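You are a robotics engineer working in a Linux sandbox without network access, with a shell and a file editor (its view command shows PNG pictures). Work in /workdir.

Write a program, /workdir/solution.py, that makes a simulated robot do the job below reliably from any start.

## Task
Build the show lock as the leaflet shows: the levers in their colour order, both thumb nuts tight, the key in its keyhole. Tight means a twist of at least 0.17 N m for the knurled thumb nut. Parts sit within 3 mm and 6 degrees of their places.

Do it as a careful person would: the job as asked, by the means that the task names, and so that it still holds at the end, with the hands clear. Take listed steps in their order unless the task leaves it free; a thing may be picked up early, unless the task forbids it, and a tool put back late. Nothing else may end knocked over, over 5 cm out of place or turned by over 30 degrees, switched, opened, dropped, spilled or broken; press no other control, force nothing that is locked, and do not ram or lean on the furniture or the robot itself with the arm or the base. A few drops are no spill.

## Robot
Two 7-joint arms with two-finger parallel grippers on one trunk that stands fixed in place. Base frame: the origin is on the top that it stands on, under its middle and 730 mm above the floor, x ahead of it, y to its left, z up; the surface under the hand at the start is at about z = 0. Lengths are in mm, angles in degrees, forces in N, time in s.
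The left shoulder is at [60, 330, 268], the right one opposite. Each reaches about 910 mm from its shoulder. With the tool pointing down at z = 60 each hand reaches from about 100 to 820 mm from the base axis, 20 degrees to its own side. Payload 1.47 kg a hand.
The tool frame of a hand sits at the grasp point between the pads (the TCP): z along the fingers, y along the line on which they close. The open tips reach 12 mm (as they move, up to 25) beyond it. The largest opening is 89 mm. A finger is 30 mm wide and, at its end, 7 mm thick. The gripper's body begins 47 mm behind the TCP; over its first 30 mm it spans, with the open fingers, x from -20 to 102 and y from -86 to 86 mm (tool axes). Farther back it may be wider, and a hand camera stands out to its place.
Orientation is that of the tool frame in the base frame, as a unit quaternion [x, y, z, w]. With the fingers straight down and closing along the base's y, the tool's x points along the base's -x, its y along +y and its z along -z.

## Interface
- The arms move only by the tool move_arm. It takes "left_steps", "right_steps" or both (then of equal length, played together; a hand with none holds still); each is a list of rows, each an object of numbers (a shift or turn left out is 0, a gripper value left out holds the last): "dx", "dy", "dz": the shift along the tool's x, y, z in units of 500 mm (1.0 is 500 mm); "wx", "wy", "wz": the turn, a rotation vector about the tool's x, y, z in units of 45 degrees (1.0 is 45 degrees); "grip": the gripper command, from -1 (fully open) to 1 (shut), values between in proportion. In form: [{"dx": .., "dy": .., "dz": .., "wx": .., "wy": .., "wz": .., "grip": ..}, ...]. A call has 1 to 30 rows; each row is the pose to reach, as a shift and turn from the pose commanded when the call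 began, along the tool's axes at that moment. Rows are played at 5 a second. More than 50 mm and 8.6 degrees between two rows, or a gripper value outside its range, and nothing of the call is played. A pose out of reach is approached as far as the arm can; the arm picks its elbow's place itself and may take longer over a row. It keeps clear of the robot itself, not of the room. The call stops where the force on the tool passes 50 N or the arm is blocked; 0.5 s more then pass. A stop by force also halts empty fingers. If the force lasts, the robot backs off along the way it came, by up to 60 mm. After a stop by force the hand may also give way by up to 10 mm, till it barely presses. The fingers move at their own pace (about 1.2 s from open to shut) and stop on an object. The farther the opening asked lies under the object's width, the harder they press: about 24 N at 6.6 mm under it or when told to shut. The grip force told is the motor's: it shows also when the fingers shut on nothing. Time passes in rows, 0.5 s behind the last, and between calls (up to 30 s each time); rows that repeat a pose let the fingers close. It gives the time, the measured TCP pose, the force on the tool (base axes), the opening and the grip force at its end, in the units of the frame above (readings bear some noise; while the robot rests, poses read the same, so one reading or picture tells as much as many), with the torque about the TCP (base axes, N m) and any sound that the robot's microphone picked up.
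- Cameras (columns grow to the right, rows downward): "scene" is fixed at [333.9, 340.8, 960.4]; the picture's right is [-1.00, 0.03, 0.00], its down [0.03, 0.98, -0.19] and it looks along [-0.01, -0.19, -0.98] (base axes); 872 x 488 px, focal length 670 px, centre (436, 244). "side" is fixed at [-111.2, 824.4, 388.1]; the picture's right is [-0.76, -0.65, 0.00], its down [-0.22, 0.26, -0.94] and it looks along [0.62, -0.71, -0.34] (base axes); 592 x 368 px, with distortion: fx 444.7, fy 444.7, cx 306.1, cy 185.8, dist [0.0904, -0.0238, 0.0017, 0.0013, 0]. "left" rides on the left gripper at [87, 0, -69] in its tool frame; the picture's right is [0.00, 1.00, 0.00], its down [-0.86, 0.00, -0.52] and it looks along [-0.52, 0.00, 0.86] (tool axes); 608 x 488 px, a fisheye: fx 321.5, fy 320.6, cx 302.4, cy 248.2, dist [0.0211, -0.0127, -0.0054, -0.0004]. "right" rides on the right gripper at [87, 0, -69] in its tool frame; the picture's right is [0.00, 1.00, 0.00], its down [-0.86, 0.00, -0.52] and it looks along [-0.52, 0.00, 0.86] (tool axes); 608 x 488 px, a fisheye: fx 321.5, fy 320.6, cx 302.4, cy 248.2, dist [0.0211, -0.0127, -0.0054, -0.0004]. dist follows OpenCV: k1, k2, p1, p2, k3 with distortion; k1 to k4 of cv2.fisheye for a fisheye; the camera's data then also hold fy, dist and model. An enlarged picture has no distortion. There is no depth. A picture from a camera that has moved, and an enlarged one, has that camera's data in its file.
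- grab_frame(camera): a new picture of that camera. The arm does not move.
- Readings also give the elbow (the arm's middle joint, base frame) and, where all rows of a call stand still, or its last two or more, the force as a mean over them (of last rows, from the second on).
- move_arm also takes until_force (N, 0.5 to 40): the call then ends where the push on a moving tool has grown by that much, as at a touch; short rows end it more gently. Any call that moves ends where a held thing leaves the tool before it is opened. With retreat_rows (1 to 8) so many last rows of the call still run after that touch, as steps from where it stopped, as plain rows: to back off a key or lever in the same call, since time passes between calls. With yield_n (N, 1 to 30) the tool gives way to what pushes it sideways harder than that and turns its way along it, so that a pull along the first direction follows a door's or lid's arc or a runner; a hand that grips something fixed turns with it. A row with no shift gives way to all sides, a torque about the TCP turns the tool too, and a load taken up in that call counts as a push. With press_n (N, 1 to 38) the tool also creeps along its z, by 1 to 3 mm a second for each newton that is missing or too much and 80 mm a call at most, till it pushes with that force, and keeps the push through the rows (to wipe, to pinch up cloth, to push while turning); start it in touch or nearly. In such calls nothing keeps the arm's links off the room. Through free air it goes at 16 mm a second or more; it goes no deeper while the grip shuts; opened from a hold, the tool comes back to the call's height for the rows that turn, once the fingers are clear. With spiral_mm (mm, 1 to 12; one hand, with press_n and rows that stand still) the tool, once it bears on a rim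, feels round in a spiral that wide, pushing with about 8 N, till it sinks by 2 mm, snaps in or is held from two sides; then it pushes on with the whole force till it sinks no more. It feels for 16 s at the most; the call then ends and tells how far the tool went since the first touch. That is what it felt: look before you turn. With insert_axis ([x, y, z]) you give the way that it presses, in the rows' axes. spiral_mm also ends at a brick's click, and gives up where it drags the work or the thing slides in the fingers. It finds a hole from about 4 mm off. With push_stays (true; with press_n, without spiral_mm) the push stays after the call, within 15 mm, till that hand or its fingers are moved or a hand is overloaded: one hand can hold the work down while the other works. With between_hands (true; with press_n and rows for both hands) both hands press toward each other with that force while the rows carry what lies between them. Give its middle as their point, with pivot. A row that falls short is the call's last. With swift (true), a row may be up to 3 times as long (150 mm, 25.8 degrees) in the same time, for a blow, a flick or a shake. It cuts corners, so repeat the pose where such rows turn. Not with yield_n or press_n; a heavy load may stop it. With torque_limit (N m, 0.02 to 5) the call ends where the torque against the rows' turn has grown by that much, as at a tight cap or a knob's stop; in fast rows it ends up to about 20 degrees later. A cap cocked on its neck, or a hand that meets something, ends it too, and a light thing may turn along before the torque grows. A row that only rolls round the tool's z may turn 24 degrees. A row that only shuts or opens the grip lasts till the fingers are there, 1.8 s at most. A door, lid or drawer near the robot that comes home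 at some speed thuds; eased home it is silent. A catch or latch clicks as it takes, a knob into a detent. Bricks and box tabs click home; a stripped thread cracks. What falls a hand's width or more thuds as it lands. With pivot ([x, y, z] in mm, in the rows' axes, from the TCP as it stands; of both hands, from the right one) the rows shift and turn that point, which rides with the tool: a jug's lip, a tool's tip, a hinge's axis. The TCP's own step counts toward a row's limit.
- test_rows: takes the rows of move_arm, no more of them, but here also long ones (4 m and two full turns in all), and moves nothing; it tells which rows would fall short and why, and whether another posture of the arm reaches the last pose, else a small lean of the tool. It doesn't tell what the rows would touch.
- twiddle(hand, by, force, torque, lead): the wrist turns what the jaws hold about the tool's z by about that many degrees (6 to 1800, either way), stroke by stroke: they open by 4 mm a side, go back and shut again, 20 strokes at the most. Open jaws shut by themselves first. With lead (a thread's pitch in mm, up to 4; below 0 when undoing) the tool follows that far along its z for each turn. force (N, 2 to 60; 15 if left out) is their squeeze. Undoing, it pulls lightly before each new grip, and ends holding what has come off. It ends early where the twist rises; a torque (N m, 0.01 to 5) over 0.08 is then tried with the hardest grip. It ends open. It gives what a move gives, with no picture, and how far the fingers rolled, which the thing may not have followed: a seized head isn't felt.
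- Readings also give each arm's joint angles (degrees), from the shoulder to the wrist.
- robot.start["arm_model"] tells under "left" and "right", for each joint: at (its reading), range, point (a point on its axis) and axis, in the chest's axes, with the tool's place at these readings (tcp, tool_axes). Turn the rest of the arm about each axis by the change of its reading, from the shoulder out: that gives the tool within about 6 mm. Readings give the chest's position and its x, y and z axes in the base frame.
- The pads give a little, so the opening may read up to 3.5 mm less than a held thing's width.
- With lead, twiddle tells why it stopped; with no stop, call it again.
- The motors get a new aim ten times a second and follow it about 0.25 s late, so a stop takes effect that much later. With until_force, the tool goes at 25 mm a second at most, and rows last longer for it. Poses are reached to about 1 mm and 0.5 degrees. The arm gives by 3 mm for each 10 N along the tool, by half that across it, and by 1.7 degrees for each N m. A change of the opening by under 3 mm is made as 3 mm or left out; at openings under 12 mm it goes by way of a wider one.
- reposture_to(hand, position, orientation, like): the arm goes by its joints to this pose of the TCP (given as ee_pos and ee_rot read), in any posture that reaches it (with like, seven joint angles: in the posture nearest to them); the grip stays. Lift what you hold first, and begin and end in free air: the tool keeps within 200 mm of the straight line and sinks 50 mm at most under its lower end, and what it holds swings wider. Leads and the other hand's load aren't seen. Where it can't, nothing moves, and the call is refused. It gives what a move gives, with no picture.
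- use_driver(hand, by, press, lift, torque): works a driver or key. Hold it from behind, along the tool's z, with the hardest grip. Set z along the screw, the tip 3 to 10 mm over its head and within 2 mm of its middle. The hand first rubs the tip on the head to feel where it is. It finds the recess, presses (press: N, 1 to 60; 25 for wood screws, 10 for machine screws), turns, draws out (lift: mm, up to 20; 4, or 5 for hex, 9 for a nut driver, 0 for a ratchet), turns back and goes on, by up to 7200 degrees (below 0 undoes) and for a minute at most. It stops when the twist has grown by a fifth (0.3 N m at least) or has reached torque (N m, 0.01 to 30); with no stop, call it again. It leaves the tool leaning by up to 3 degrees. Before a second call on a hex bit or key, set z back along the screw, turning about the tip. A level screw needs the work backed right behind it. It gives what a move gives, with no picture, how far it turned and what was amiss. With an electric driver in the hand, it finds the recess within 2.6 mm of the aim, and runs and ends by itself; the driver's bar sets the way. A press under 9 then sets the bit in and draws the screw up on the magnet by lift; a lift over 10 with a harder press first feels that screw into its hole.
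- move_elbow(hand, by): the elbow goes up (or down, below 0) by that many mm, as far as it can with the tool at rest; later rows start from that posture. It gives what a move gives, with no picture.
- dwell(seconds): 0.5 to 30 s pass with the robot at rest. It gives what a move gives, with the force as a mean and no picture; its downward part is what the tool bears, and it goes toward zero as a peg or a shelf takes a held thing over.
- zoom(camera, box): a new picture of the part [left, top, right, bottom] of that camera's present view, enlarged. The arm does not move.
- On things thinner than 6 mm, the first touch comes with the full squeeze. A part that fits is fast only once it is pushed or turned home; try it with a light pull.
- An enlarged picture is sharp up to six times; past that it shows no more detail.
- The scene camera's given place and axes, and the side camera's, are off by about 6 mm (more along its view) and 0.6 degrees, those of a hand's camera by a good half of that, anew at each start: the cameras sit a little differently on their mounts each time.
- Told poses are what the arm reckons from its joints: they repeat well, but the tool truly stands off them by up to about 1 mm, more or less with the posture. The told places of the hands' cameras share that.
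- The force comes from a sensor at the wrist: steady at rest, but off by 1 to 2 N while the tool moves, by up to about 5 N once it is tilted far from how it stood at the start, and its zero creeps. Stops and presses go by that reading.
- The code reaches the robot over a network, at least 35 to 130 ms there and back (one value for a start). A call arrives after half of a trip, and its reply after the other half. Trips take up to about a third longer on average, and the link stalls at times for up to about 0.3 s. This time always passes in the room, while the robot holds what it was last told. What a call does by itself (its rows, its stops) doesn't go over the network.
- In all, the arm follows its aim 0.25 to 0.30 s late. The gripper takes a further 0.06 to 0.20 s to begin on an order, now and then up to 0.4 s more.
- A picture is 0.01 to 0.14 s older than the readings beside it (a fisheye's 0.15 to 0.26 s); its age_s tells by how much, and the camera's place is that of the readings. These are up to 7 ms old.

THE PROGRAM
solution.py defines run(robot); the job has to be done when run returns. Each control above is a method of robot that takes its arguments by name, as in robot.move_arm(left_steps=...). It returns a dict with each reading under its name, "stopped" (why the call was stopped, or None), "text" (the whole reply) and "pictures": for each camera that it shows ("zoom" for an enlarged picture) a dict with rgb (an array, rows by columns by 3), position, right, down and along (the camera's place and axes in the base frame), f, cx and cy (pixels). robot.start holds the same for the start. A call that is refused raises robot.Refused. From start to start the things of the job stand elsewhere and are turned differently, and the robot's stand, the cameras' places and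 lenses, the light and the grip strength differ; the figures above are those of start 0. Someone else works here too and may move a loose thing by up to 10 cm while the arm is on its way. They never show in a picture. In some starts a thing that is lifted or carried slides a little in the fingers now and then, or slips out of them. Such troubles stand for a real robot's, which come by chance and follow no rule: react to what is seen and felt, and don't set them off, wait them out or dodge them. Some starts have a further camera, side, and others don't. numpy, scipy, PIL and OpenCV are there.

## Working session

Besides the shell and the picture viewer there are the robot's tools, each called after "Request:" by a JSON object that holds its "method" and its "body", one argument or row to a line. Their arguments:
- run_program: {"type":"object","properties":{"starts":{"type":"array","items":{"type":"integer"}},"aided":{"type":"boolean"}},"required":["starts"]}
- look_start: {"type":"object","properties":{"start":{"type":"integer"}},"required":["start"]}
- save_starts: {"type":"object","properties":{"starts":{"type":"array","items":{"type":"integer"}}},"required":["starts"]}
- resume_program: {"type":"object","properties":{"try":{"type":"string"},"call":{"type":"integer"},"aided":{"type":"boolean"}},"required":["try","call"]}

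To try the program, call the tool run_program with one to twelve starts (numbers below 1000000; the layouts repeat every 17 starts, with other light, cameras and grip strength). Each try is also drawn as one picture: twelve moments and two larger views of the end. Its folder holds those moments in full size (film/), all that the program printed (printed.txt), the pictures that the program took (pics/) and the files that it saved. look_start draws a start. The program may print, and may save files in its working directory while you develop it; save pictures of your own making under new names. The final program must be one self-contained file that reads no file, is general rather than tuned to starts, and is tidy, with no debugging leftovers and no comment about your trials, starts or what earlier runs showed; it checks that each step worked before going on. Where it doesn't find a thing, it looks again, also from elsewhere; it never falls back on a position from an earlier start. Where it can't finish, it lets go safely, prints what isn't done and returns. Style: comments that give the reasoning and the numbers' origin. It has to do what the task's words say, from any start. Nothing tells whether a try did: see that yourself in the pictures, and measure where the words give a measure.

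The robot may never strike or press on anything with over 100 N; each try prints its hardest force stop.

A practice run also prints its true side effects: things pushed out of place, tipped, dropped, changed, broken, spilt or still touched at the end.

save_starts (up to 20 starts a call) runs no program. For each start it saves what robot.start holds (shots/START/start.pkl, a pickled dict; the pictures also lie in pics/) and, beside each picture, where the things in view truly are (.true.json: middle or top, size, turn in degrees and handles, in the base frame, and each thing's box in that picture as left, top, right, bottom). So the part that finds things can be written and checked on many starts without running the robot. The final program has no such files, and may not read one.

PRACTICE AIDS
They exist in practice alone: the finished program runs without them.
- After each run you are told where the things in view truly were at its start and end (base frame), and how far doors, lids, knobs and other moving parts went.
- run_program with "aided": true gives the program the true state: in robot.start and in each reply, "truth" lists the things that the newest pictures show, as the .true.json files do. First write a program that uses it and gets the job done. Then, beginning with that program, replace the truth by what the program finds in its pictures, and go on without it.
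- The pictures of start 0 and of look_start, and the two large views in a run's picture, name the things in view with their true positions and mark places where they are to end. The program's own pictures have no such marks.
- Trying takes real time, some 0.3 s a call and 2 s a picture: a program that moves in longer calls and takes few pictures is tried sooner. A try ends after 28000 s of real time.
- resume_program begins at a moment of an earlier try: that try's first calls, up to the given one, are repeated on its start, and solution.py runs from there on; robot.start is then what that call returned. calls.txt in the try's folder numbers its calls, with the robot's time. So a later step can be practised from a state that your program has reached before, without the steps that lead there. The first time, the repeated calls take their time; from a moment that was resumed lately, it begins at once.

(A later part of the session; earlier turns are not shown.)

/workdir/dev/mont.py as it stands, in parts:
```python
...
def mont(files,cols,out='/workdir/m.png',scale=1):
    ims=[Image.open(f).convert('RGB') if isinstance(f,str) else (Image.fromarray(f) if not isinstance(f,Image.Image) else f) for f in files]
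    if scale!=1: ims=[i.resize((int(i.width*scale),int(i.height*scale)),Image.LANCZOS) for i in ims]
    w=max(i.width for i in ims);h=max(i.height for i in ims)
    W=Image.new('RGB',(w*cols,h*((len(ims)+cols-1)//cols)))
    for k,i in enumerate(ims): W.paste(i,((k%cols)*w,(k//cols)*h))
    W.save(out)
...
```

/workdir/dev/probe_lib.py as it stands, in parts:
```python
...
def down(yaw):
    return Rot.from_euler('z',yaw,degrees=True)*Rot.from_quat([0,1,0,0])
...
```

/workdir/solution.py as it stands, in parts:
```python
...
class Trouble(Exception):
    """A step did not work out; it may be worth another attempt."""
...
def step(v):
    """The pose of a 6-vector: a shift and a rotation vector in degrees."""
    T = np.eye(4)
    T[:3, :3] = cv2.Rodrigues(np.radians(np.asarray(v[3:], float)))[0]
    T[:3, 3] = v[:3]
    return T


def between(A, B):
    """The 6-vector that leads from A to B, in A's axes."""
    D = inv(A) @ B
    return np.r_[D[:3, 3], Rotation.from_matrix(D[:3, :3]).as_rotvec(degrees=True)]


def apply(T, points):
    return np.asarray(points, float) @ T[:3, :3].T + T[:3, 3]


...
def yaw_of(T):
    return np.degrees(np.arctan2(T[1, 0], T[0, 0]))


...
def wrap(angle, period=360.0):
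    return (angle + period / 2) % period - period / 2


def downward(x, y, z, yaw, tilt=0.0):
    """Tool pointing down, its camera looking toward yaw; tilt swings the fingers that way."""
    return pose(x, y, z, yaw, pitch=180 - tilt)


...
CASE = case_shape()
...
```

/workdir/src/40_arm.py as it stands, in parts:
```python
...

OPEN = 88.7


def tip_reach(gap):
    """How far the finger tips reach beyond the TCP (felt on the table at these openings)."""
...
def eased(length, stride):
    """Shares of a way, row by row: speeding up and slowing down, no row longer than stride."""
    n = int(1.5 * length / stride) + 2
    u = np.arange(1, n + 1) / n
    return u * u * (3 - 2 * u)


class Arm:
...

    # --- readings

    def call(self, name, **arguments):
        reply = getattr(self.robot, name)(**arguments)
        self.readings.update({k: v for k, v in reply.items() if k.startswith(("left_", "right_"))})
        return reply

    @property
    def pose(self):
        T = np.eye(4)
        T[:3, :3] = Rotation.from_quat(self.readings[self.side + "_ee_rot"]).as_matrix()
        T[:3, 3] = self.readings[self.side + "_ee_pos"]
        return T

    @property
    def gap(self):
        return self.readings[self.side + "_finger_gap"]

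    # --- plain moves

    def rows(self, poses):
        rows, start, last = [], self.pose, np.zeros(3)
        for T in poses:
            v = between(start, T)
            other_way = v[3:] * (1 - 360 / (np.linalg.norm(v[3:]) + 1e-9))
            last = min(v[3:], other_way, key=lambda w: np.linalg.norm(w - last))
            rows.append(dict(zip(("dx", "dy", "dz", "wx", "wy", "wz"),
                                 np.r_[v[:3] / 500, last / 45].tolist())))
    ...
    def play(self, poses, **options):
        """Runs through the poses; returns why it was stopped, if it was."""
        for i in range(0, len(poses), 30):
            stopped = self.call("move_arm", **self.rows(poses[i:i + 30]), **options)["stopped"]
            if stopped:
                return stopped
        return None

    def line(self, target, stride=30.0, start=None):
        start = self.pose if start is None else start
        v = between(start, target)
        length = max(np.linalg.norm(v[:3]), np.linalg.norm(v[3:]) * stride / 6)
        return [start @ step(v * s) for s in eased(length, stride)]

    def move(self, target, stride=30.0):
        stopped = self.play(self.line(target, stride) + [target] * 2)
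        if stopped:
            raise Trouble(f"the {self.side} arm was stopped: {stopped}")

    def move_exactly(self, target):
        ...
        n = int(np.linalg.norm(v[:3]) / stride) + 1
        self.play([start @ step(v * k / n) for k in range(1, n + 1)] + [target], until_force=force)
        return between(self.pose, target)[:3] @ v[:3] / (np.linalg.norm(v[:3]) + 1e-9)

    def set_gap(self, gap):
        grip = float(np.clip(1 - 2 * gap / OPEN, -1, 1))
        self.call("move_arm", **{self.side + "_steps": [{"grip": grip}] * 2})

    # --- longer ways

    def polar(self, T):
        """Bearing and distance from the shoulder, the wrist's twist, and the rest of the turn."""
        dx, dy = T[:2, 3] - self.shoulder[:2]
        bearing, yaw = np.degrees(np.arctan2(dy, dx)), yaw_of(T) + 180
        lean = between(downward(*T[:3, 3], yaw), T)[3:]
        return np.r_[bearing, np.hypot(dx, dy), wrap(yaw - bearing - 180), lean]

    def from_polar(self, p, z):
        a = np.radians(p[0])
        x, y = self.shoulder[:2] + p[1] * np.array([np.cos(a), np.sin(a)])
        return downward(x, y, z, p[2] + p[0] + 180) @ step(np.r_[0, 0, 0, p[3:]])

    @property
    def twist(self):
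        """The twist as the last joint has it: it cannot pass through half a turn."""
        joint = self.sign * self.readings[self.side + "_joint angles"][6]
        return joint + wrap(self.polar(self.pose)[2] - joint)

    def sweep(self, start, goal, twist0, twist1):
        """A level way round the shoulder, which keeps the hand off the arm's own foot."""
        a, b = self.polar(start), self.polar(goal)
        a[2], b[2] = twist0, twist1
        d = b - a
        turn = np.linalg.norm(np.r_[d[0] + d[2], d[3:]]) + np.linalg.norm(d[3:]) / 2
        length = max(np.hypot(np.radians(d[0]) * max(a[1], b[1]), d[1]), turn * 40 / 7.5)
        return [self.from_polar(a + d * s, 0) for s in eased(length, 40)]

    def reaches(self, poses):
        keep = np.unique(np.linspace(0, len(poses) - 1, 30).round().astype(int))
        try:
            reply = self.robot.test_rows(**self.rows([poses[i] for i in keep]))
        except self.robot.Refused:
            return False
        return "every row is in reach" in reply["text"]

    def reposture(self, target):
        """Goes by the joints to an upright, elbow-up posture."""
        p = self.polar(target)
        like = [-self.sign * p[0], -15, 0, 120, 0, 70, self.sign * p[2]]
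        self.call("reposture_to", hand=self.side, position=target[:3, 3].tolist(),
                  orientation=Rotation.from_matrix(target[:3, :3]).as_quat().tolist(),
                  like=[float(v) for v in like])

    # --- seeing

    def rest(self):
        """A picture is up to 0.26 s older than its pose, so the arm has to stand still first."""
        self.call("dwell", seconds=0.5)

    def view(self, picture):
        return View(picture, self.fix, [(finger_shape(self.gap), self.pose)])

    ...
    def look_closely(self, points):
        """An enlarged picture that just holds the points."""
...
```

```bash
cd /workdir && cat dev/dims.py dev/mont.py dev/probe_lib.py; ls runs runs/007_start1 runs/007_start1/pics; cat shots/1/pics/*scene*.true.json | head -c 3500
```

```text
"""joint fit of model dimensions + camera fix + per view arm error"""
import sys,pickle,numpy as np,cv2
from numpy.linalg import inv
from collections import namedtuple
from scipy.spatial.transform import Rotation
for f in ('10_geometry','20_shapes','30_vision'): exec(open(f'/workdir/src/{f}.py').read())
from mont import mont
def L(n): return pickle.load(open(f'/workdir/runs/{n}.pkl','rb'))
def overlay(v,things,scale=1,col=((255,0,255),(0,255,255),(255,255,0))):
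    im=cv2.resize(v.picture['rgb'],None,fx=scale,fy=scale,interpolation=cv2.INTER_CUBIC)
    for k,(s,T) in enumerate(things):
        m=v.shows(s,T,[t for j,t in enumerate(things) if j!=k])
        for u in v.project(apply(T,s.points[m]))*scale:
            im[int(u[1]),int(u[0])]=col[k%3]; im[int(u[1]),int(u[0])-1]=col[k%3]
    return im
def samples(make,d,ref=None):
    # edge points with the counts of ref so that they can be differenced
    s=make(d); return s
def refine(make,d,names,views,Ts,freedom=(30,30,30,5,5,5),reach=(2,1.5,1,.7,.5,.5,.4,.4),sig=1.0):
    """each view has its own free pose; dimensions shared"""
    d=dict(d); Ts=list(Ts); pri=list(Ts); d0=dict(d); nv=len(views); nd=len(names)
    for span in reach:
        s=make(d); ds=[]
        for n in names:
            for e in (0.01,-0.01,0.002,-0.002):
                s2=make({**d,n:d[n]+e})
                if len(s2.points)==len(s.points): break
            ds.append((s2.points-s.points)/e)
        JJ=[];M=[]
        for i,(v,T) in enumerate(zip(views,Ts)):
            m=v.shows(s,T); P=apply(T,s.points[m]); nrm,miss=find_edges(v,P,s.tangents[m]@T[:3,:3].T,span); uv=v.project(P)
            J=np.zeros((len(P),6*nv+nd))
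            for k in range(6): J[:,6*i+k]=((v.project(apply(T@step(.01*np.eye(6)[k]),s.points[m]))-uv)*nrm).sum(1)*100
            for k in range(nd): J[:,6*nv+k]=((v.project(apply(T,s.points[m]+.01*ds[k][m]))-uv)*nrm).sum(1)*100
            f=np.isfinite(miss); JJ.append(J[f]);M.append(miss[f])
        J=np.vstack(JJ);M=np.concatenate(M); S=np.diag(1/np.square(np.r_[np.tile(freedom,nv),np.full(nd,sig)]))
        off=np.r_[np.concatenate([between(a,b) for a,b in zip(pri,Ts)]),[d[n]-d0[n] for n in names]]
        mv=np.zeros(J.shape[1])
        for _ in range(5):
            w=1/(1+((M-J@mv)/(.35*span))**2)**2/.2**2
            H=(J.T*w)@J+S; mv=np.linalg.solve(H,(J.T*w)@M-S@off)
        Ts=[T@step(mv[6*i:6*i+6]) for i,T in enumerate(Ts)]
        for k,n in enumerate(names): d[n]+=mv[6*nv+k]
    sd=np.sqrt(np.diag(inv(H)))[6*nv:]
    print('med miss %.3f'%np.median(np.abs(M-J@mv)),' '.join(f'{n}={d[n]:.2f}({sd[k]:.2f})' for k,n in enumerate(names)))
    return d,Ts
import sys
from PIL import Image
def mont(files,cols,out='/workdir/m.png',scale=1):
    ims=[Image.open(f).convert('RGB') if isinstance(f,str) else (Image.fromarray(f) if not isinstance(f,Image.Image) else f) for f in files]
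    if scale!=1: ims=[i.resize((int(i.width*scale),int(i.height*scale)),Image.LANCZOS) for i in ims]
    w=max(i.width for i in ims);h=max(i.height for i in ims)
    W=Image.new('RGB',(w*cols,h*((len(ims)+cols-1)//cols)))
    for k,i in enumerate(ims): W.paste(i,((k%cols)*w,(k//cols)*h))
    W.save(out)
if __name__=='__main__':
    mont(sys.argv[2:],int(sys.argv[1]))
import numpy as np, pickle, json, time
from scipy.spatial.transform import Rotation as Rot
from PIL import Image
import cv2

def down(yaw):
    return Rot.from_euler('z',yaw,degrees=True)*Rot.from_quat([0,1,0,0])
CAM_P=np.array([86.5,0,-69.5])
CAM_R=np.array([[0,1,0],[-0.8556,0,-0.5176],[-0.5176,0,0.8556]]).T
def project(p,X):
    d=np.atleast_2d(X)-p['position']
    x,y,z=d@p['right'],d@p['down'],d@p['along']
    if p.get('model')=='fisheye':
        r=np.hypot(x,y)+1e-9; th=np.arctan2(r,z); k=p['dist']
        td=th*(1+k[0]*th**2+k[1]*th**4+k[2]*th**6+k[3]*th**8)
        return np.c_[p['cx']+p['f']*td*x/r,p['cy']+p['fy']*td*y/r]
    return np.c_[p['cx']+p['f']*x/z,p['cy']+p['f']*y/z]
class P:
    def __init__(s,robot):
        s.r=robot; s.last=robot.start; s.pic={}
    def save(s,name,p):
        Image.fromarray(p['rgb']).save(f'{name}.png'); pickle.dump(p,open(f'{name}.pkl','wb'))
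    def repo(s,hand,pos,R,like=None):
        kw={} if like is None else {'like':like}
        s.last=s.r.reposture_to(hand=hand,position=[float(v) for v in pos],orientation=[float(v) for v in R.as_quat()],**kw)
        return s.last
    def view(s,hand,target,dist,yaw,tilt=0):
        # camera looks at target from dist; tilt 0 = straight down
        R=down(yaw)*Rot.from_euler('y',31.17-tilt,degrees=True)
        al=R.apply(CAM_R[:,2])
        pos=np.array(target)-al*dist-R.apply(CAM_P)
        return s.repo(hand,pos,R)
    def zoom(s,hand,name,target,z):
        if hand not in s.pic or True:
            l=s.last; R=Rot.from_quat(l[hand+'_ee_rot']); M=R.as_matrix()@CAM_R
            p=dict(s.r.start['pictures'][hand]); p['position']=np.array(l[hand+'_ee_pos'])+R.apply(CAM_P)
            p['right'],p['down'],p['along']=M.T
        u,v=project(p,target)[0]; w,h=304/z,244/z
        r=s.r.zoom(camera=hand,box=[float(u-w),float(v-h),float(u+w),float(v+h)])
        q=r['pictures']['zoom']; s.save(name,q)
        return q,r

class Kin:
    def __init__(s,m,chest):
        s.at=np.array(m['at']); s.pt=np.array(m['point'])+chest; s.ax=np.array(m['axis']); s.ax/=np.linalg.norm(s.ax,axis=1)[:,None]
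        s.tcp=np.array(m['tcp'])+chest; s.R=Rot.from_matrix(np.array(m['tool_axes']).T).as_matrix(); s.rng=np.array(m['range'])
    def fk(s,q):
        R=np.eye(3);t=np.zeros(3);P=[];A=[]
        for i in range(7):
            P.append(R@s.pt[i]+t);A.append(R@s.ax[i])
            Q=cv2.Rodrigues(s.ax[i]*np.radians(q[i]-s.at[i]))[0]
            t=R@(s.pt[i]-Q@s.pt[i])+t;R=R@Q
        return R@s.tcp+t,R@s.R,np.array(P),np.array(A)
    def ik(s,pos,R,q):
        q=np.array(q,float)
        for it in range(200):
            p,M,P,A=s.fk(q)
            e=np.r_[(pos-p)/200,cv2.Rodrigues(R@M.T)[0].ravel()]
            J=np.vstack([np.cross(A,p-P).T/200,A.T])
            Ji=J.T@np.linalg.inv(J@J.T+1e-3*np.eye(6))
            n=np.zeros(7); n[2]=-np.radians(q[2])*0.5
            d=Ji@e+(np.eye(7)-np.linalg.pinv(J)@J)@n
            d*=min(1,0.3/np.abs(d).max())
            q=np.clip(q+np.degrees(d),s.rng[:,0]+2,s.rng[:,1]-2)
            if np.abs(d).max()<1e-4:break
        return q,np.linalg.norm(e)
    def best(s,pos,R):
        b=None
        for q7 in (-120,0,120):
          for q1 in (-60,0,60):
            q,e=s.ik(pos,R,[q1,0,0,100,0,80,q7])
            c=e*1000+abs(q[2])/30+abs(q[4])/60
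            if b is None or c<b[0]: b=(c,q,e)
        return b[1],b[2]
_repo=P.repo
def repo(s,hand,pos,R,like=None):
    k=Kin(s.r.start['arm_model'][hand],np.array(s.r.start['chest position']))
    q,e=k.best(np.array(pos,float),R.as_matrix())
    r=_repo(s,hand,pos,R,[float(v) for v in q])
    print(hand,np.round(q),round(e,3),r[hand+'_joint angles'],r[hand+'_elbow'])
    return r
P.repo=repo
runs:
002_start0
003_start0
004_start0
005_start0
006_start0
007_start1
007_start15
007_start6
007_start9

runs/007_start1:
calls.txt
film
film.png
pics
printed.txt
solution.py

runs/007_start1/pics:
000_left.json
000_left.png
000_right.json
000_right.png
000_scene.json
000_scene.png
000_side.json
000_side.png
011_left.json
011_left.png
015_left.json
015_left.png
020_left.json
020_left.png
025_left.json
025_left.png
029_zoom.json
029_zoom.png
034_zoom.json
034_zoom.png
039_zoom.json
039_zoom.png
044_zoom.json
044_zoom.png
049_zoom.json
049_zoom.png
{"time_s": 0.0, "things": [{"name": "show lock case", "centre": [277.0, 305.0, 31.0], "size": [170.0, 124.0, 62.0], "yaw": 165.0, "tilt": 0, "foot_top_z": [0.0, 62.0], "box": [404, 189, 526, 281]}, {"name": "lock bolt", "centre": [345.0, 472.0, 10.0], "size": [112.0, 22.0, 20.0], "yaw": 1.0, "tilt": 0, "foot_top_z": [0.0, 21.0], "box": [427, 110, 494, 150]}, {"name": "red lock lever", "centre": [473.0, 362.0, 20.0], "size": [58.0, 30.0, 3.0], "yaw": -7.0, "tilt": 0, "foot_top_z": [18.0, 21.0], "box": [543, 143, 581, 165]}, {"name": "blue lock lever", "centre": [461.0, 259.0, 20.0], "size": [58.0, 30.0, 3.0], "yaw": -7.0, "tilt": 0, "foot_top_z": [18.0, 21.0], "box": [566, 201, 605, 224]}, {"name": "gold lock lever", "centre": [449.0, 155.0, 20.0], "size": [58.0, 30.0, 3.0], "yaw": -7.0, "tilt": 0, "foot_top_z": [18.0, 21.0], "box": [590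, 261, 630, 286]}, {"name": "green lock lever", "centre": [467.0, 310.0, 20.0], "size": [58.0, 30.0, 3.0], "yaw": -7.0, "tilt": 0, "foot_top_z": [18.0, 21.0], "box": [555, 171, 593, 194]}, {"name": "purple lock lever", "centre": [455.0, 207.0, 20.0], "size": [58.0, 30.0, 3.0], "yaw": -7.0, "tilt": 0, "foot_top_z": [18.0, 21.0], "box": [578, 231, 617, 254]}, {"name": "pivot collar", "centre": [175.0, 168.0, 21.0], "size": [15.0, 14.0, 5.0], "yaw": -77.0, "tilt": 0, "foot_top_z": [18.0, 23.0], "box": [433, 334, 444, 345]}, {"name": "latch bar", "centre": [233.0, 413.0, 10.0], "size": [102.0, 14.0, 20.0], "yaw": 0.0, "tilt": 0, "foot_top_z": [0.0, 20.0], "box": [380, 171, 442, 203]}, {"name": "handle follower", "centre": [109.0, 139.0, 16.0], "size": [19.0, 28.0, 32.0], "yaw": -165.0, "tilt": 0, "foot_top_z": [0.0, 32.0], "box": [398, 369, 412, 386]}, {"name": "keyway sleeve", "centre": [245.0, -12.0, 12.0], "size": [15.0, 15.0, 23.0], "yaw": 129.0, "tilt": 0, "foot_top_z": [0.0, 23.0], "box": [530, 433, 543, 444]}, {"name": "clear lock cover", "centre": [403.0, 64.0, 22.0], "size": [128.0, 92.0, 23.0], "yaw": 84.0, "tilt": 14, "foot_top_z": [0.0, 44.0], "box": [566, 297, 650, 395]}, {"name": "show lock key", "centre": [455.0, 454.0, 45.0], "size": [6.0, 26.0, 78.0], "yaw": -82.0, "tilt": 2, "foot_top_z": [6.0, 84.0], "box": [522, 90, 537, 114]}, {"name": "knurled thumb nut", "centre": [109.0, 411.0, 7.0], "size": [24.0, 23.0, 13.0], "yaw": 8.0, "tilt": 0, "foot_top_z": [0.0, 13.0]}, {"name": "knurled thumb nut", "centre": [410.0, 528.0, 7.0], "size": [24.0, 23.0, 13.0], "yaw": -134.0, "tilt": 0, "foot_top_z": [0.0, 13.0], "box": [474, 83, 489, 98]}, {"name": "key block", "centre": [452.0, 453.0, 15.0], "size": [44.0, 44.0, 30.0], "yaw": -82.0, "tilt": 0, "foot_top_z": [0.0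, 30.0], "box": [505, 96, 543, 136]}]}
```

View /workdir/start0/pics/000_scene.png

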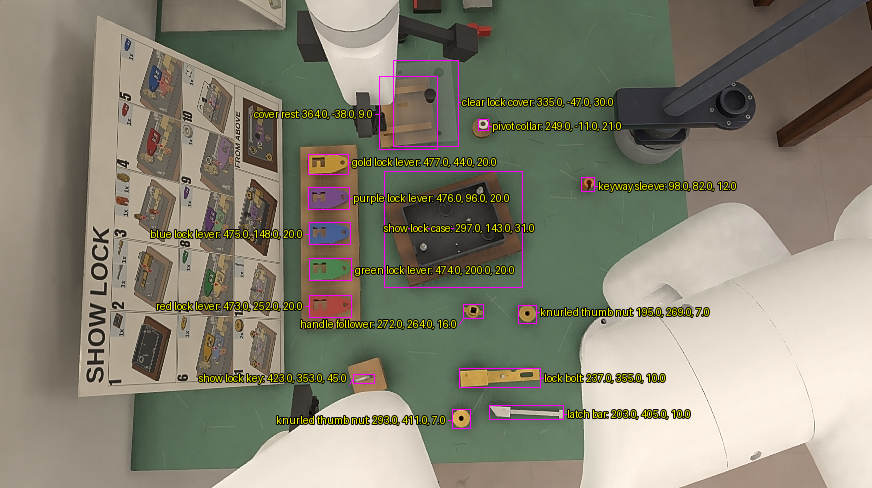

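```bash
cd /workdir && python3 - <<'E'
import sys; sys.path.insert(0,'dev')
from mont import mont
import glob
f=[]
for s in (1,6,9):
    f+=sorted(glob.glob(f'runs/007_start{s}/pics/0[1-9]*_left.png'))[:4]
print(f)
mont(f,4,scale=0.8)
E
cat runs/007_start1/calls.txt | head -30; cat runs/007_start1/printed.txt | cut -c1-220 | head -40
```

```text
['runs/007_start1/pics/011_left.png', 'runs/007_start1/pics/015_left.png', 'runs/007_start1/pics/020_left.png', 'runs/007_start1/pics/025_left.png', 'runs/007_start6/pics/011_left.png', 'runs/007_start6/pics/015_left.png', 'runs/007_start6/pics/020_left.png', 'runs/007_start6/pics/025_left.png', 'runs/007_start9/pics/011_left.png', 'runs/007_start9/pics/015_left.png', 'runs/007_start9/pics/020_left.png', 'runs/007_start9/pics/025_left.png']
1 0.1 s test_rows
2 6.7 s move_arm
3 13.3 s move_arm
4 15.9 s move_arm
5 16.0 s test_rows
6 18.8 s move_arm
7 19.8 s dwell
8 19.9 s grab_frame
9 19.9 s test_rows
10 22.6 s move_arm
11 23.6 s dwell
12 23.7 s grab_frame
13 23.8 s test_rows
14 26.8 s move_arm
15 27.8 s dwell
16 27.9 s grab_frame
17 27.9 s test_rows
18 30.9 s move_arm
19 32.0 s dwell
20 32.0 s grab_frame
21 32.1 s test_rows
22 34.9 s move_arm
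23 36.0 s dwell
24 36.0 s zoom
25 36.1 s test_rows
26 40.3 s move_arm
27 41.4 s dwell
28 41.4 s zoom
29 41.5 s test_rows
30 46.9 s move_arm
right [ 420. -480.  330.] 68 -127 None [5.0, -19.0, -23.2, 117.6, -7.3, 80.1, 134.2] [-0.1  0.   0.2  0.2  0.1 -0.1]
left [380. 420. 281.] 9 164 None [-40.3, -8.3, 26.6, 114.9, -2.6, 96.7, 165.6] [ 0.1 -0.2  0.1  0.2  0.   0.2]
left [550. 380. 281.] 8 174 None [-5.9, 26.5, 1.7, 71.4, -2.5, 107.2, 175.6] [-0.7  1.1 -0.2 -0.2 -0.2 -0. ]
left [550. 150. 281.] 10 200 None [50.5, 50.5, -71.3, 58.2, 45.4, 122.0, 175.6] [-0.4 -0.3 -0.   0.1  0.   0.1]
left [330. 170. 281.] 10 211 None [109.6, 54.4, -116.5, 116.1, 38.9, 117.7, 161.0] [ 0.6 -1.2 -0.6  0.1  0.   0.1]
left [303. 285. 143.] 9 154 None [118.4, 55.1, -107.0, 143.7, 31.6, 85.8, 123.2] [ 0.7  0.2 -0.1  0.2  0.2 -0.2]
left [275. 329. 145.] 16 94 None [145.7, 60.4, -144.4, 168.9, 32.7, 69.7, 66.0] [-0.2 -0.  -0.7 -0.1  0.1  0.1]
left [301. 302. 145.] 22 0 None [148.7, 52.4, -141.5, 164.7, 33.0, 64.9, -27.3] [-0.5 -0.3  0.3  0.   0.1  0. ]
left [270. 282. 145.] 22 -94 None [153.1, 64.1, -139.8, 168.5, 37.5, 73.0, -125.8] [-0.4 -0.2 -0.8 -0.1 -0.1  0.1]
left [307. 318. 143.] 16 -154 None [138.3, 17.2, -144.5, 145.1, 16.6, 77.6, -174.2] [-0.2 -0.3  0.3 -0.1 -0.1 -0. ]
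Traceback (most recent call last):
  File "solution.py", line 630, in run
    goto(arm,raised(arm.pose,150))
    ~~~~^^^^^^^^^^^^^^^^^^^^^^^^^^
  File "solution.py", line 608, in goto
    st=arm.play(P+[T]*2); print(arm.side,np.round(T[:3,3]),len(P),round(tw),st,arm.readings[arm.side+'_joint angles'],np.round(between(arm.pose,T),1)); return True
  File "solution.py", line 495, in play
    stopped = self.call("move_arm", **self.rows(poses[i:i + 30]), **options)["stopped"]
              ~~~~~~~~~^^^^^^^^^^^^^^^^^^^^^^^^^^^^^^^^^^^^^^^^^^^^^^^^^^^^^
  File "solution.py", line 465, in call
    reply = getattr(self.robot, name)(**arguments)
Refused: row 2 steps farther than a row can; nothing moved
```

View /workdir/m.png

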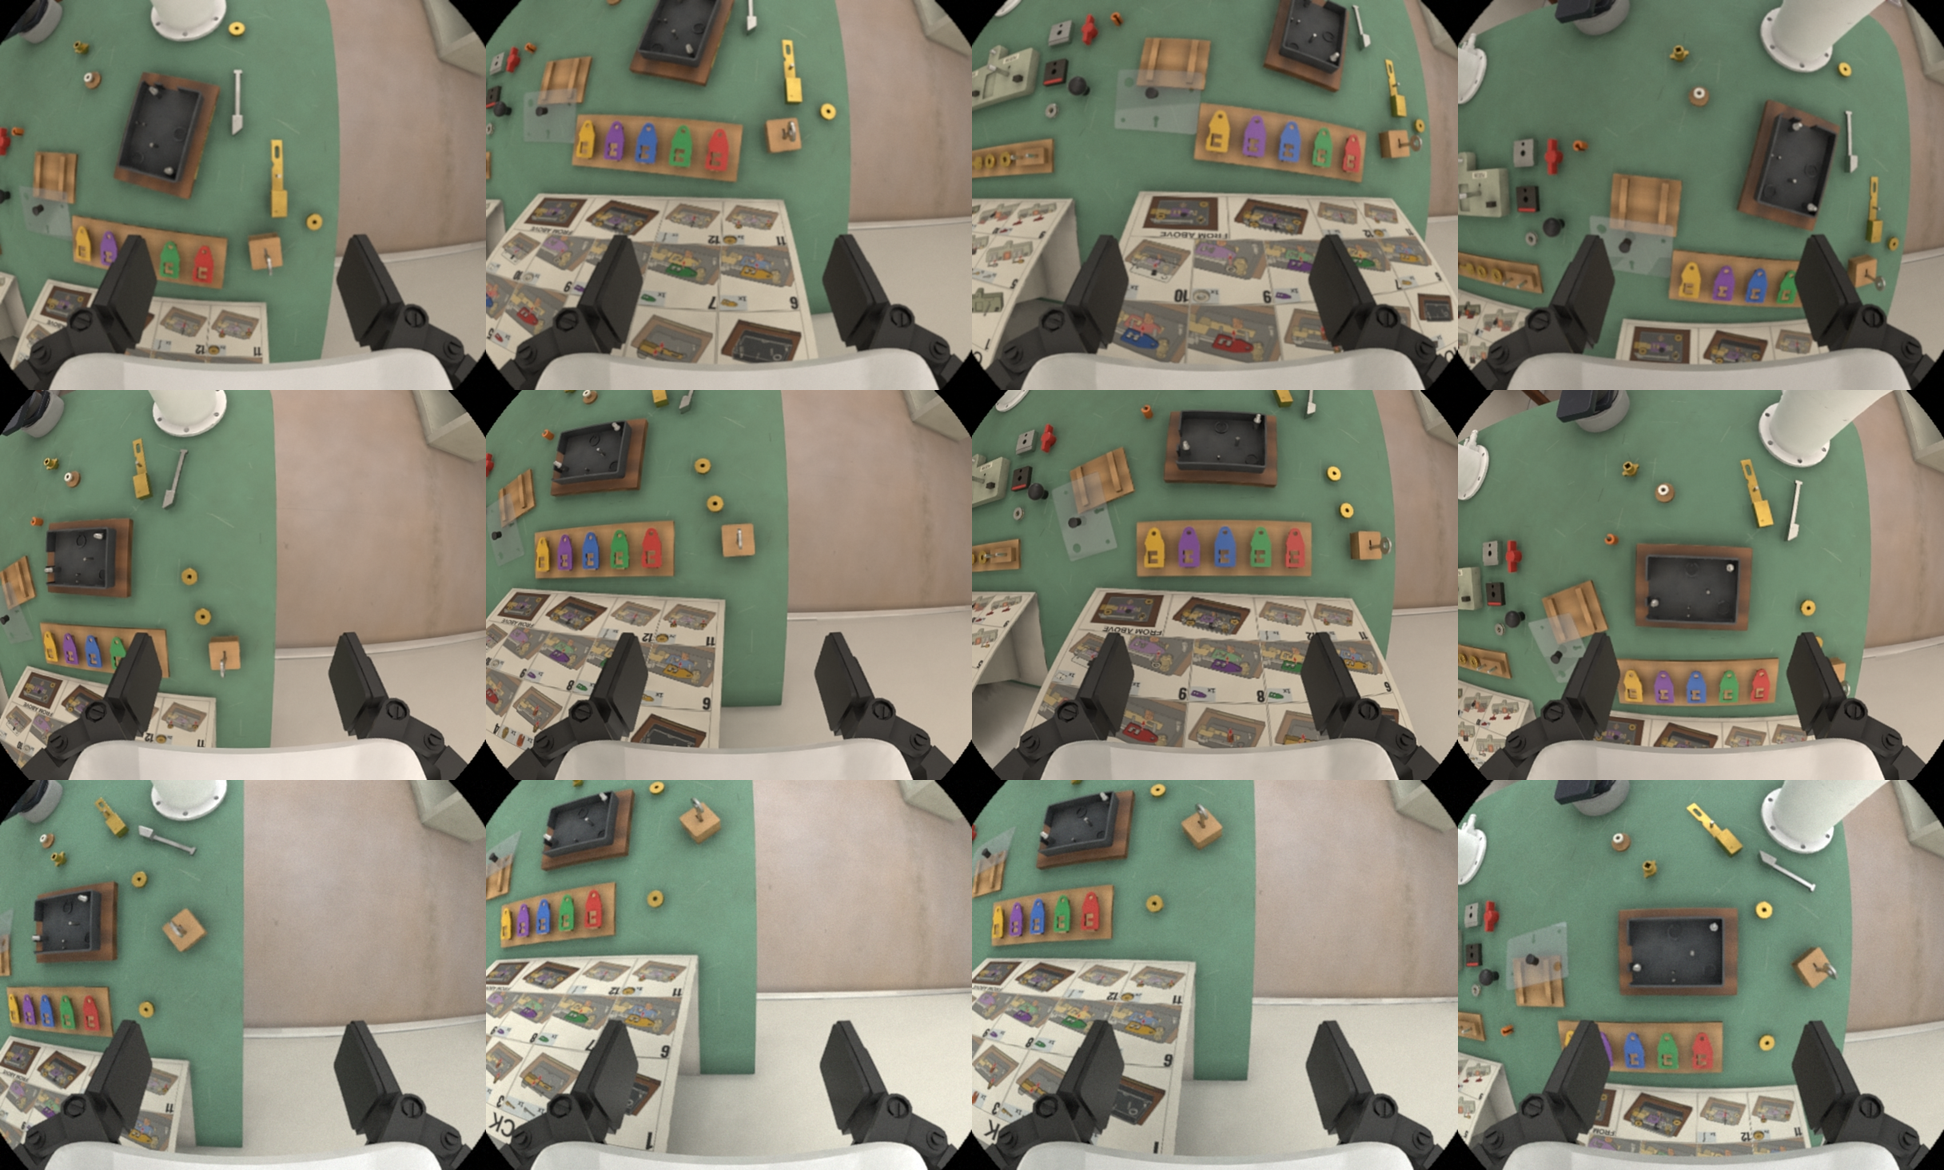

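```bash
cd /workdir && python3 - <<'E'
import json,glob,pickle,numpy as np
short={'show lock case':'case','lock bolt':'bolt','latch bar':'latch','pivot collar':'col','handle follower':'fol','keyway sleeve':'slv','clear lock cover':'cov','show lock key':'key','knurled thumb nut':'nut','red lock lever':'red','gold lock lever':'gold'}
for s in range(17):
    T={}
    for f in glob.glob(f'shots/{s}/pics/*.true.json'):
        for t in json.load(open(f))['things']: T[(t['name'],tuple(t['centre']))]=t
    st=pickle.load(open(f'shots/{s}/start.pkl','rb'))
    o=[]
    for (n,c),t in sorted(T.items(),key=lambda k:list(short).index(k[0][0]) if k[0][0] in short else 99):
        if n in short:
            r=np.hypot(c[0]-60,c[1]-330); R=np.hypot(c[0]-60,c[1]+330)
            if n=='show lock case' or r<215 or r>600: o.append(f"{short[n]}({c[0]:.0f},{c[1]:.0f},{t['yaw']:.0f}|{r:.0f},{R:.0f})")
    print(s,' '.join(o)); print('     J',np.round(st['left_joint angles']).astype(int),np.round(st['right_joint angles']).astype(int),np.round(st['left_ee_pos']).astype(int),np.round(st['right_ee_pos']).astype(int), np.round(np.add(st['arm_model']['left']['point'][0],st['chest position'])))
print(st['arm_model']['left']['range'])
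E
```

```text
0 case(297,143,17|302,529) bolt(237,355,2|179,707) latch(203,405,-4|161,749) nut(195,269,-70|148,614)
     J [-31 -17  13 115   4  82 160] [  44    3    4  102    0   74 -132] [436 439 343] [390  41 293] [ 60. 330. 268.]
1 case(277,305,165|218,671) latch(233,413,0|192,763) col(175,168,-77|199,511) fol(109,139,-165|197,472) nut(109,411,8|95,743)
     J [-44 -19  16 125   5  74 149] [  43   19    4   86   -1   75 -133] [405 497 294] [455  84 266] [ 60. 330. 268.]
2 case(327,168,-92|312,565) latch(171,409,41|136,747) fol(146,153,40|197,491)
     J [-66 -24  30 122  12  79 140] [  36   10    6   85   -1   84 -139] [390 508 317] [462  14 342] [ 60. 330. 268.]
3 case(220,153,-7|239,509) bolt(212,304,-3|154,652)
     J [-57 -36  46 135  26  74 155] [  18   21   21   84   -8   77 -140] [413 338 253] [531   1 273] [ 60. 330. 268.]
4 case(267,154,82|272,526) bolt(215,333,-178|155,681)
     J [-27 -15   6 126   2  69 158] [  12   19   26   86   -9   77 -142] [435 470 268] [534 -22 282] [ 60. 330. 268.]
5 case(314,161,-90|305,553) latch(205,372,165|151,717) nut(191,275,-107|142,619)
     J [-43 -32  24 132  12  78 155] [  30   10   11   87   -2   83 -138] [383 403 298] [463  11 335] [ 60. 330. 268.]
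6 case(318,158,-93|310,552) bolt(172,254,13|135,595) latch(199,317,-12|140,662)
     J [-40 -13  12 124   3  69 151] [  43    2    4  105    0   73 -132] [427 512 269] [390  31 286] [ 60. 330. 268.]
7 case(173,157,99|207,500) bolt(208,308,8|150,655) latch(203,416,-53|167,760)
     J [-59 -24  29 119  11  82 147] [  44    5    5  103    0   72 -130] [407 473 336] [388  51 280] [ 60. 330. 268.]
8 case(276,131,-90|294,509) bolt(233,252,-1|190,607) nut(125,261,74|95,595)
     J [-57 -38  39 129  23  83 153] [  30    1    4  108    0   70 -146] [399 355 306] [459 -57 272] [ 60. 330. 268.]
9 case(284,137,-90|296,518) bolt(91,189,39|144,520) latch(160,300,-115|104,638) slv(419,-185,-173|628,387) nut(222,262,-143|176,614)
     J [-29 -17   5 126   2  71 155] [  24   23   17   85   -7   73 -138] [417 487 280] [521  29 245] [ 60. 330. 268.]
10 case(216,118,93|263,474) nut(202,289,-109|148,635)
     J [  65  -43  -39  132  -25   84 -143] [  37   -8    4  109    0   80 -139] [376 270 301] [389 -42 334] [ 60. 330. 268.]
11 case(355,130,90|356,546)
     J [-38 -19  28 131  10  67 165] [  27   -3    4  112    0   72 -149] [443 375 248] [454 -89 281] [ 60. 330. 268.]
12 case(277,167,175|271,542) bolt(192,314,3|133,657) latch(185,376,-2|133,717) fol(71,127,96|203,457)
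     J [-51 -23  15 123   6  80 142] [  35   13    8   96   -2   71 -136] [368 525 326] [462  35 254] [ 60. 330. 268.]
13 case(242,117,-179|280,483)
     J [  71  -51  -39  128  -29   95 -139] [  25    7   14   88   -2   85 -141] [360 290 334] [462 -16 354] [ 60. 330. 268.]
14 case(349,191,-91|321,596) bolt(175,236,-14|149,578) latch(226,334,-34|166,684) nut(137,380,-56|92,714)
     J [-44 -19  17 128   6  70 150] [  41   17    4   92   -1   71 -134] [409 494 271] [458  64 248] [ 60. 330. 268.]
15 case(264,111,-90|299,486) nut(238,389,91|188,741) nut(155,156,87|198,495)
     J [  62  -43  -43  131  -28   84 -149] [  38   -8    4  114    0   73 -139] [392 310 295] [389 -38 295] [ 60. 330. 268.]
16 case(347,174,-91|327,580)
     J [-51 -21  32 121  11  78 157] [  43    2    5  101    0   76 -132] [438 417 313] [390  33 307] [ 60. 330. 268.]
[[-175.0, 175.0], [-116.0, 118.0], [-175.0, 175.0], [-3.0, 181.0], [-175.0, 175.0], [-95.0, 178.0], [-175.0, 175.0]]
```

View /workdir/runs/007_start9/film.png

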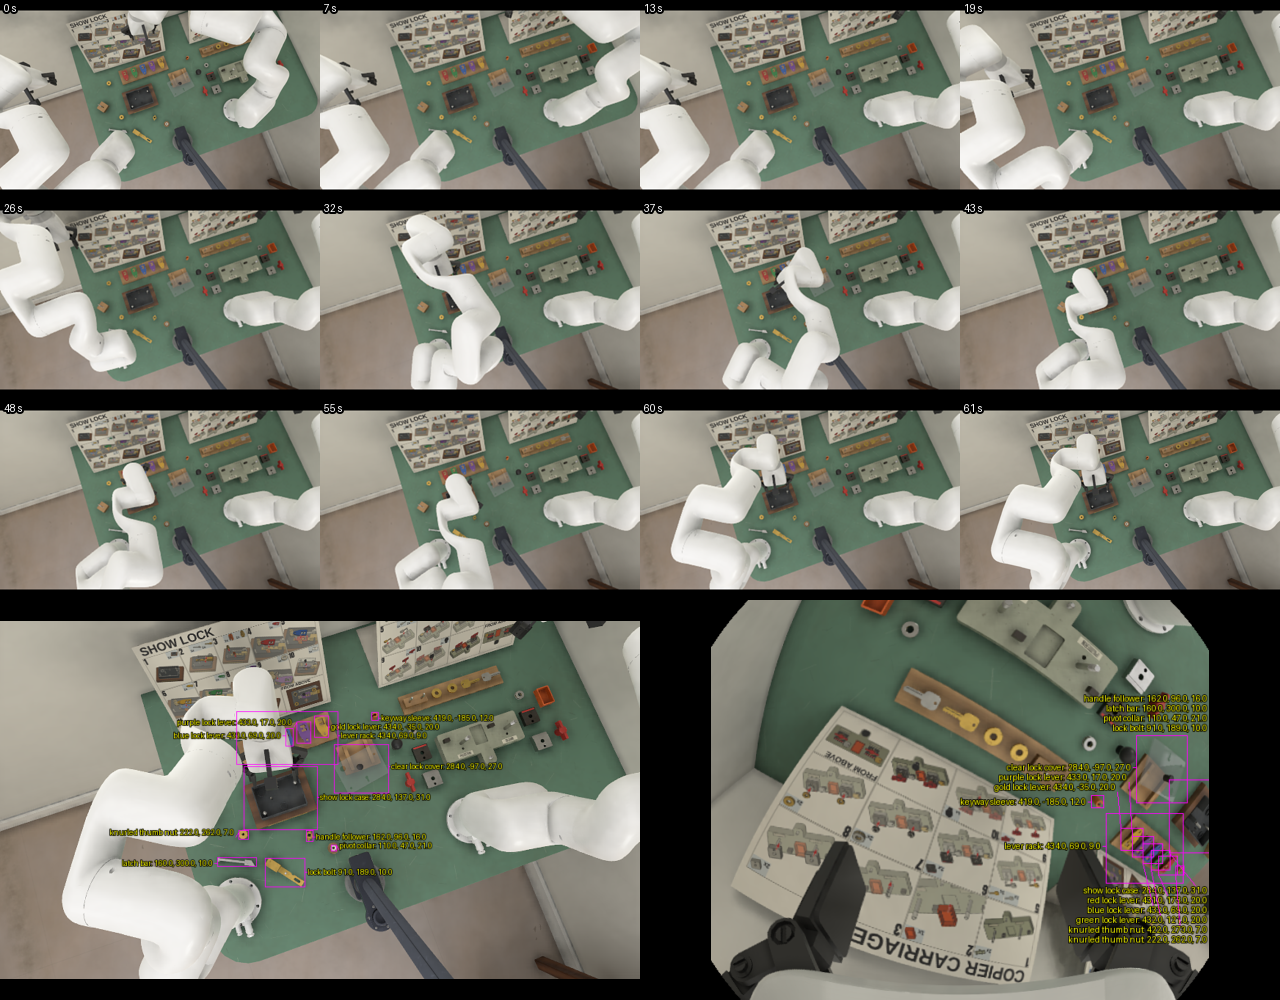

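```bash
cd /workdir && python3 - <<'E'
s=open('src/40_arm.py').read()
a=s.index('    # --- longer ways'); b=s.index('    # --- seeing')
s=s[:a]+'''    # --- longer ways

    def polar(self, T):
        """Bearing and distance from the shoulder, height, the wrist's twist, and its lean."""
        dx, dy = T[:2, 3] - self.shoulder[:2]
        bearing, yaw = np.degrees(np.arctan2(dy, dx)), yaw_of(T) + 180
        lean = between(downward(*T[:3, 3], yaw), T)[3:]
        return np.r_[bearing, np.hypot(dx, dy), T[2, 3], wrap(yaw - bearing - 180), lean]

    def from_polar(self, p):
        a = np.radians(p[0])
        x, y = self.shoulder[:2] + p[1] * np.array([np.cos(a), np.sin(a)])
        return downward(x, y, p[2], p[3] + p[0] + 180) @ step(np.r_[0, 0, 0, p[4:]])

    def way(self, goal):
        """Up, round the shoulder and down. The wrist never twists through its end stop."""
        a, b = self.polar(self.pose), self.polar(goal)
        joint = self.sign * self.joints[6]
        a[3] = joint + wrap(a[3] - joint)
        corners = [a, *(np.maximum(p, np.r_[-999, ELBOW_ROOM, CARRY, [-999] * 4]) for p in (a, b)), b]
        poses = []
        for p, q in zip(corners, corners[1:]):
            d = q - p
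            turn = np.linalg.norm(np.r_[d[0] + d[3], d[4:]]) + np.linalg.norm(d[4:]) / 2
            length = max(np.linalg.norm([np.radians(d[0]) * max(p[1], q[1]), d[1], d[2]]), 5 * turn)
            if length > 0.5:
                poses += [self.from_polar(p + d * s) for s in eased(length, 38)]
        return poses + [goal]

    def reaches(self, goal, *then):
        poses = self.way(goal)
        keep = np.unique(np.linspace(0, len(poses) - 1, 30 - len(then)).round().astype(int))
        try:
            reply = self.robot.test_rows(**self.rows([poses[i] for i in keep] + list(then)))
        except self.robot.Refused:
            return False
        return "every row is in reach" in reply["text"]

    def travel(self, goal):
        self.run(self.way(goal) + [goal])
        if abs(self.joints[2]) > 20:
            # An elbow that had to swing aside does not come back by itself.
            self.call("move_elbow", hand=self.side, by=150)

'''+s[b:]
s=s.replace('''    def move(self, target, stride=30.0):
        stopped = self.play(self.line(target, stride) + [target] * 2)
        if stopped:
            raise Trouble(f"the {self.side} arm was stopped: {stopped}")
''','''    def run(self, poses):
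        stopped = self.play(poses)
        if stopped:
            raise Trouble(f"the {self.side} arm was stopped: {stopped}")

    def move(self, target, stride=30.0):
        self.run(self.line(target, stride) + [target] * 2)
''')
s=s.replace('''    # --- plain moves
''','''    @property
    def joints(self):
        return self.readings[self.side + "_joint angles"]

    # --- plain moves
''')
s=s.replace('OPEN = 88.7\n','''OPEN = 88.7
CARRY = 165.0       # TCP height at which any held part passes over the key, the tallest thing
ELBOW_ROOM = 240.0  # from this distance to its shoulder on, a hand can take any twist
''')
open('src/40_arm.py','w').write(s)
E
cat > dev/gather.py <<'E'
import pickle,time
SPOTS=[(300,180),(270,420),(480,400),(480,150),(470,-80),(260,-60)]
def aimed(arm,point,distance,twist,tilt):
    bearing=np.degrees(np.arctan2(*(np.subtract(point[:2],arm.shoulder[:2]))[::-1]))
    T=downward(0,0,0,bearing+180+twist,tilt); cam=T@arm.mount
    return pose(*(point-cam[:3,2]*distance-cam[:3,3]))@T
def go(arm,T):
    if not arm.reaches(T): print('no',np.round(arm.polar(T)[:4])); return False
    arm.run(arm.way(T)+[T]); j=arm.joints
    if abs(j[2])>20:
        try: arm.call('move_elbow',hand=arm.side,by=150); print('elbow',np.round(j),np.round(arm.joints))
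        except Exception as e: print('elbow',np.round(j),e)
    return True
def run(robot):
    t0=time.time()
    rd=dict(robot.start); L,R=Arm(robot,'left',rd),Arm(robot,'right',rd); out={'truth':{},'sur':[],'cal':[],'zoom':[]}
    def note(r):
        for t in r.get('truth',[]): out['truth'][(t['name'],tuple(t['centre']))]=t
    note(robot.start)
    try:
        go(R,R.from_polar([-25,400,330,-120,0,0,0]))
        c=[t for t in robot.start['truth'] if t['name']=='show lock case'][0]; C=pose(*c['centre'][:2],0,c['yaw']); out['case']=C
        for x,y in SPOTS:
            if go(L,aimed(L,np.array([x,y,0]),380,135,-28)):
                L.rest(); r=L.call('grab_frame',camera='left'); note(r); out['sur'].append((r['pictures']['left'],L.pose))
        for tw,tilt in ((150,-25),(75,0),(0,10),(-75,0),(-150,-25)):
            if go(L,aimed(L,apply(C,[0,0,30]),240,tw,tilt)):
                L.rest(); v=L.look_closely(apply(C,CASE.corners*[1.1,1.1,1])); out['cal'].append((v.picture,L.pose))
    except Trouble as e: print(e,L.joints)
    out['mount']=L.mount
    pickle.dump(out,open('g.pkl','wb')); print('t',round(time.time()-t0))
E
cat src/00* src/10* src/20* src/25* src/30* src/40* dev/gather.py > solution.py
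```

```text
(no output)
```

Request:
{"method": "run_program", "body": {
  "starts": [18,30],
  "aided": true
}}

```text
start 18: the program ran to its end; ended at 83 s after 52 calls; force stops 0; side effects: none; picture: runs/008_start18/film.png
truly, at the start (base frame, mm): show lock case middle [277.0, 306.0, 31.0], turned 165.0 degrees; lock bolt middle [345.0, 472.0, 10.0], turned 1.0 degrees; red lock lever middle [473.0, 362.0, 20.0], turned -7.0 degrees; blue lock lever middle [461.0, 259.0, 20.0], turned -7.0 degrees; gold lock lever middle [449.0, 156.0, 20.0], turned -7.0 degrees; green lock lever middle [467.0, 311.0, 20.0], turned -7.0 degrees; purple lock lever middle [455.0, 207.0, 20.0], turned -7.0 degrees; pivot collar middle [175.0, 169.0, 21.0], turned -76.0 degrees; latch bar middle [233.0, 413.0, 10.0], turned 0.0 degrees; handle follower middle [109.0, 139.0, 16.0], turned -165.0 degrees; keyway sleeve middle [245.0, -12.0, 12.0], turned 129.0 degrees; clear lock cover middle [402.0, 64.0, 22.0], turned 84.0 degrees; show lock key middle [455.0, 454.0, 45.0], turned -82.0 degrees; knurled thumb nut middle [109.0, 411.0, 7.0], turned 8.0 degrees; knurled thumb nut middle [410.0, 528.0, 7.0], turned -134.0 degrees; key block middle [452.0, 453.0, 15.0], turned -82.0 degrees
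truly, at the end (base frame, mm): show lock case middle [277.0, 306.0, 31.0], turned 165.0 degrees; lock bolt middle [345.0, 472.0, 10.0], turned 1.0 degrees; red lock lever middle [473.0, 362.0, 20.0], turned -7.0 degrees; blue lock lever middle [461.0, 259.0, 20.0], turned -7.0 degrees; gold lock lever middle [449.0, 156.0, 20.0], turned -7.0 degrees; green lock lever middle [467.0, 311.0, 20.0], turned -7.0 degrees; purple lock lever middle [455.0, 207.0, 20.0], turned -7.0 degrees; pivot collar middle [175.0, 169.0, 21.0], turned -76.0 degrees; latch bar middle [233.0, 413.0, 10.0], turned 0.0 degrees; handle follower middle [109.0, 139.0, 16.0], turned -165.0 degrees; keyway sleeve middle [245.0, -12.0, 12.0], turned 129.0 degrees; clear lock cover middle [402.0, 64.0, 22.0], turned 84.0 degrees; show lock key middle [455.0, 454.0, 45.0], turned -82.0 degrees; knurled thumb nut middle [109.0, 411.0, 7.0], turned 8.0 degrees; knurled thumb nut middle [410.0, 528.0, 7.0], turned -134.0 degrees; lever rack middle [462.0, 259.0, 9.0], turned -97.0 degrees
elbow [-20. -31.  56. 124.   4.  93. 129.] [  6. -19.  36. 124.  -6.  94. 142.]
elbow [ 11.  21.  29.  84. -23. 102. 152.] [ 11.  21.  29.  84. -23. 102. 152.]
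no [-47. 596. 277. 137.]
elbow [ 36.  20.  46.  89. -26. 103. 156.] [ 48.  17.  31.  89. -22. 101. 152.]
elbow [ 24. -54. -26. 165. -23.  67.  87.] [ 24. -53. -26. 165. -22.  67.  86.]
elbow [ 55. -35. -46. 150. -24.  69.  22.] [ 27. -26. -20. 151.  -9.  64.   8.]
elbow [ 40. -52. -24. 165. -21.  66. -48.] [ 20. -49.  -5. 166.  -4.  63. -62.]
elbow [  43.  -30.  -44.  147.   -8.   78. -146.] [  19.  -23.  -22.  147.    2.   77. -157.]
t 54

start 30: the program ran to its end; ended at 73 s after 49 calls; force stops 0; side effects: none; picture: runs/008_start30/film.png
truly, at the start (base frame, mm): show lock case middle [242.0, 117.0, 31.0], turned -179.0 degrees; lock bolt middle [296.0, 230.0, 10.0], turned -171.0 degrees; red lock lever middle [487.0, 219.0, 20.0], turned 0.0 degrees; blue lock lever middle [487.0, 115.0, 20.0], turned 0.0 degrees; gold lock lever middle [487.0, 11.0, 20.0], turned 0.0 degrees; green lock lever middle [487.0, 167.0, 20.0], turned 0.0 degrees; purple lock lever middle [487.0, 63.0, 20.0], turned 0.0 degrees; pivot collar middle [235.0, -60.0, 21.0], turned -120.0 degrees; latch bar middle [327.0, 316.0, 10.0], turned 164.0 degrees; handle follower middle [118.0, 70.0, 16.0], turned 101.0 degrees; keyway sleeve middle [172.0, -55.0, 12.0], turned -73.0 degrees; clear lock cover middle [376.0, -79.0, 30.0], turned 87.0 degrees; show lock key middle [488.0, 298.0, 45.0], turned -113.0 degrees; knurled thumb nut middle [416.0, 364.0, 7.0], turned 52.0 degrees; knurled thumb nut middle [412.0, 163.0, 7.0], turned 20.0 degrees; show lock leaflet middle [646.0, 75.0, 133.0], turned -90.0 degrees
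truly, at the end (base frame, mm): show lock case middle [242.0, 117.0, 31.0], turned -179.0 degrees; lock bolt middle [296.0, 230.0, 10.0], turned -171.0 degrees; red lock lever middle [487.0, 219.0, 20.0], turned 0.0 degrees; blue lock lever middle [487.0, 115.0, 20.0], turned 0.0 degrees; gold lock lever middle [487.0, 11.0, 20.0], turned 0.0 degrees; green lock lever middle [487.0, 167.0, 20.0], turned 0.0 degrees; purple lock lever middle [487.0, 63.0, 20.0], turned 0.0 degrees; pivot collar middle [235.0, -60.0, 21.0], turned -120.0 degrees; latch bar middle [327.0, 316.0, 10.0], turned 164.0 degrees; handle follower middle [118.0, 70.0, 16.0], turned 101.0 degrees; keyway sleeve middle [172.0, -55.0, 12.0], turned -73.0 degrees; clear lock cover middle [376.0, -79.0, 30.0], turned 87.0 degrees; show lock key middle [488.0, 298.0, 45.0], turned -113.0 degrees; knurled thumb nut middle [416.0, 364.0, 7.0], turned 52.0 degrees; knurled thumb nut middle [412.0, 163.0, 7.0], turned 20.0 degrees; collar rest middle [235.0, -60.0, 9.0], turned -120.0 degrees
elbow [  2. -20.  39. 124.  -5.  93. 141.] [ 20. -17.  24. 124.  -9.  94. 146.]
no [-47. 597. 278. 137.]
elbow [ 46.  17.  32.  90. -22. 101. 152.] [ 46.  17.  32.  90. -22. 101. 152.]
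elbow [ 34. -10.  24. 136.  -6.  76. 159.] [ 34. -10.  24. 136.  -6.  76. 159.]
elbow [ 103.  -18.  -59.  136.   -4.   76. -150.] [  94.  -15.  -51.  136.   -0.   76. -153.]
t 48
```

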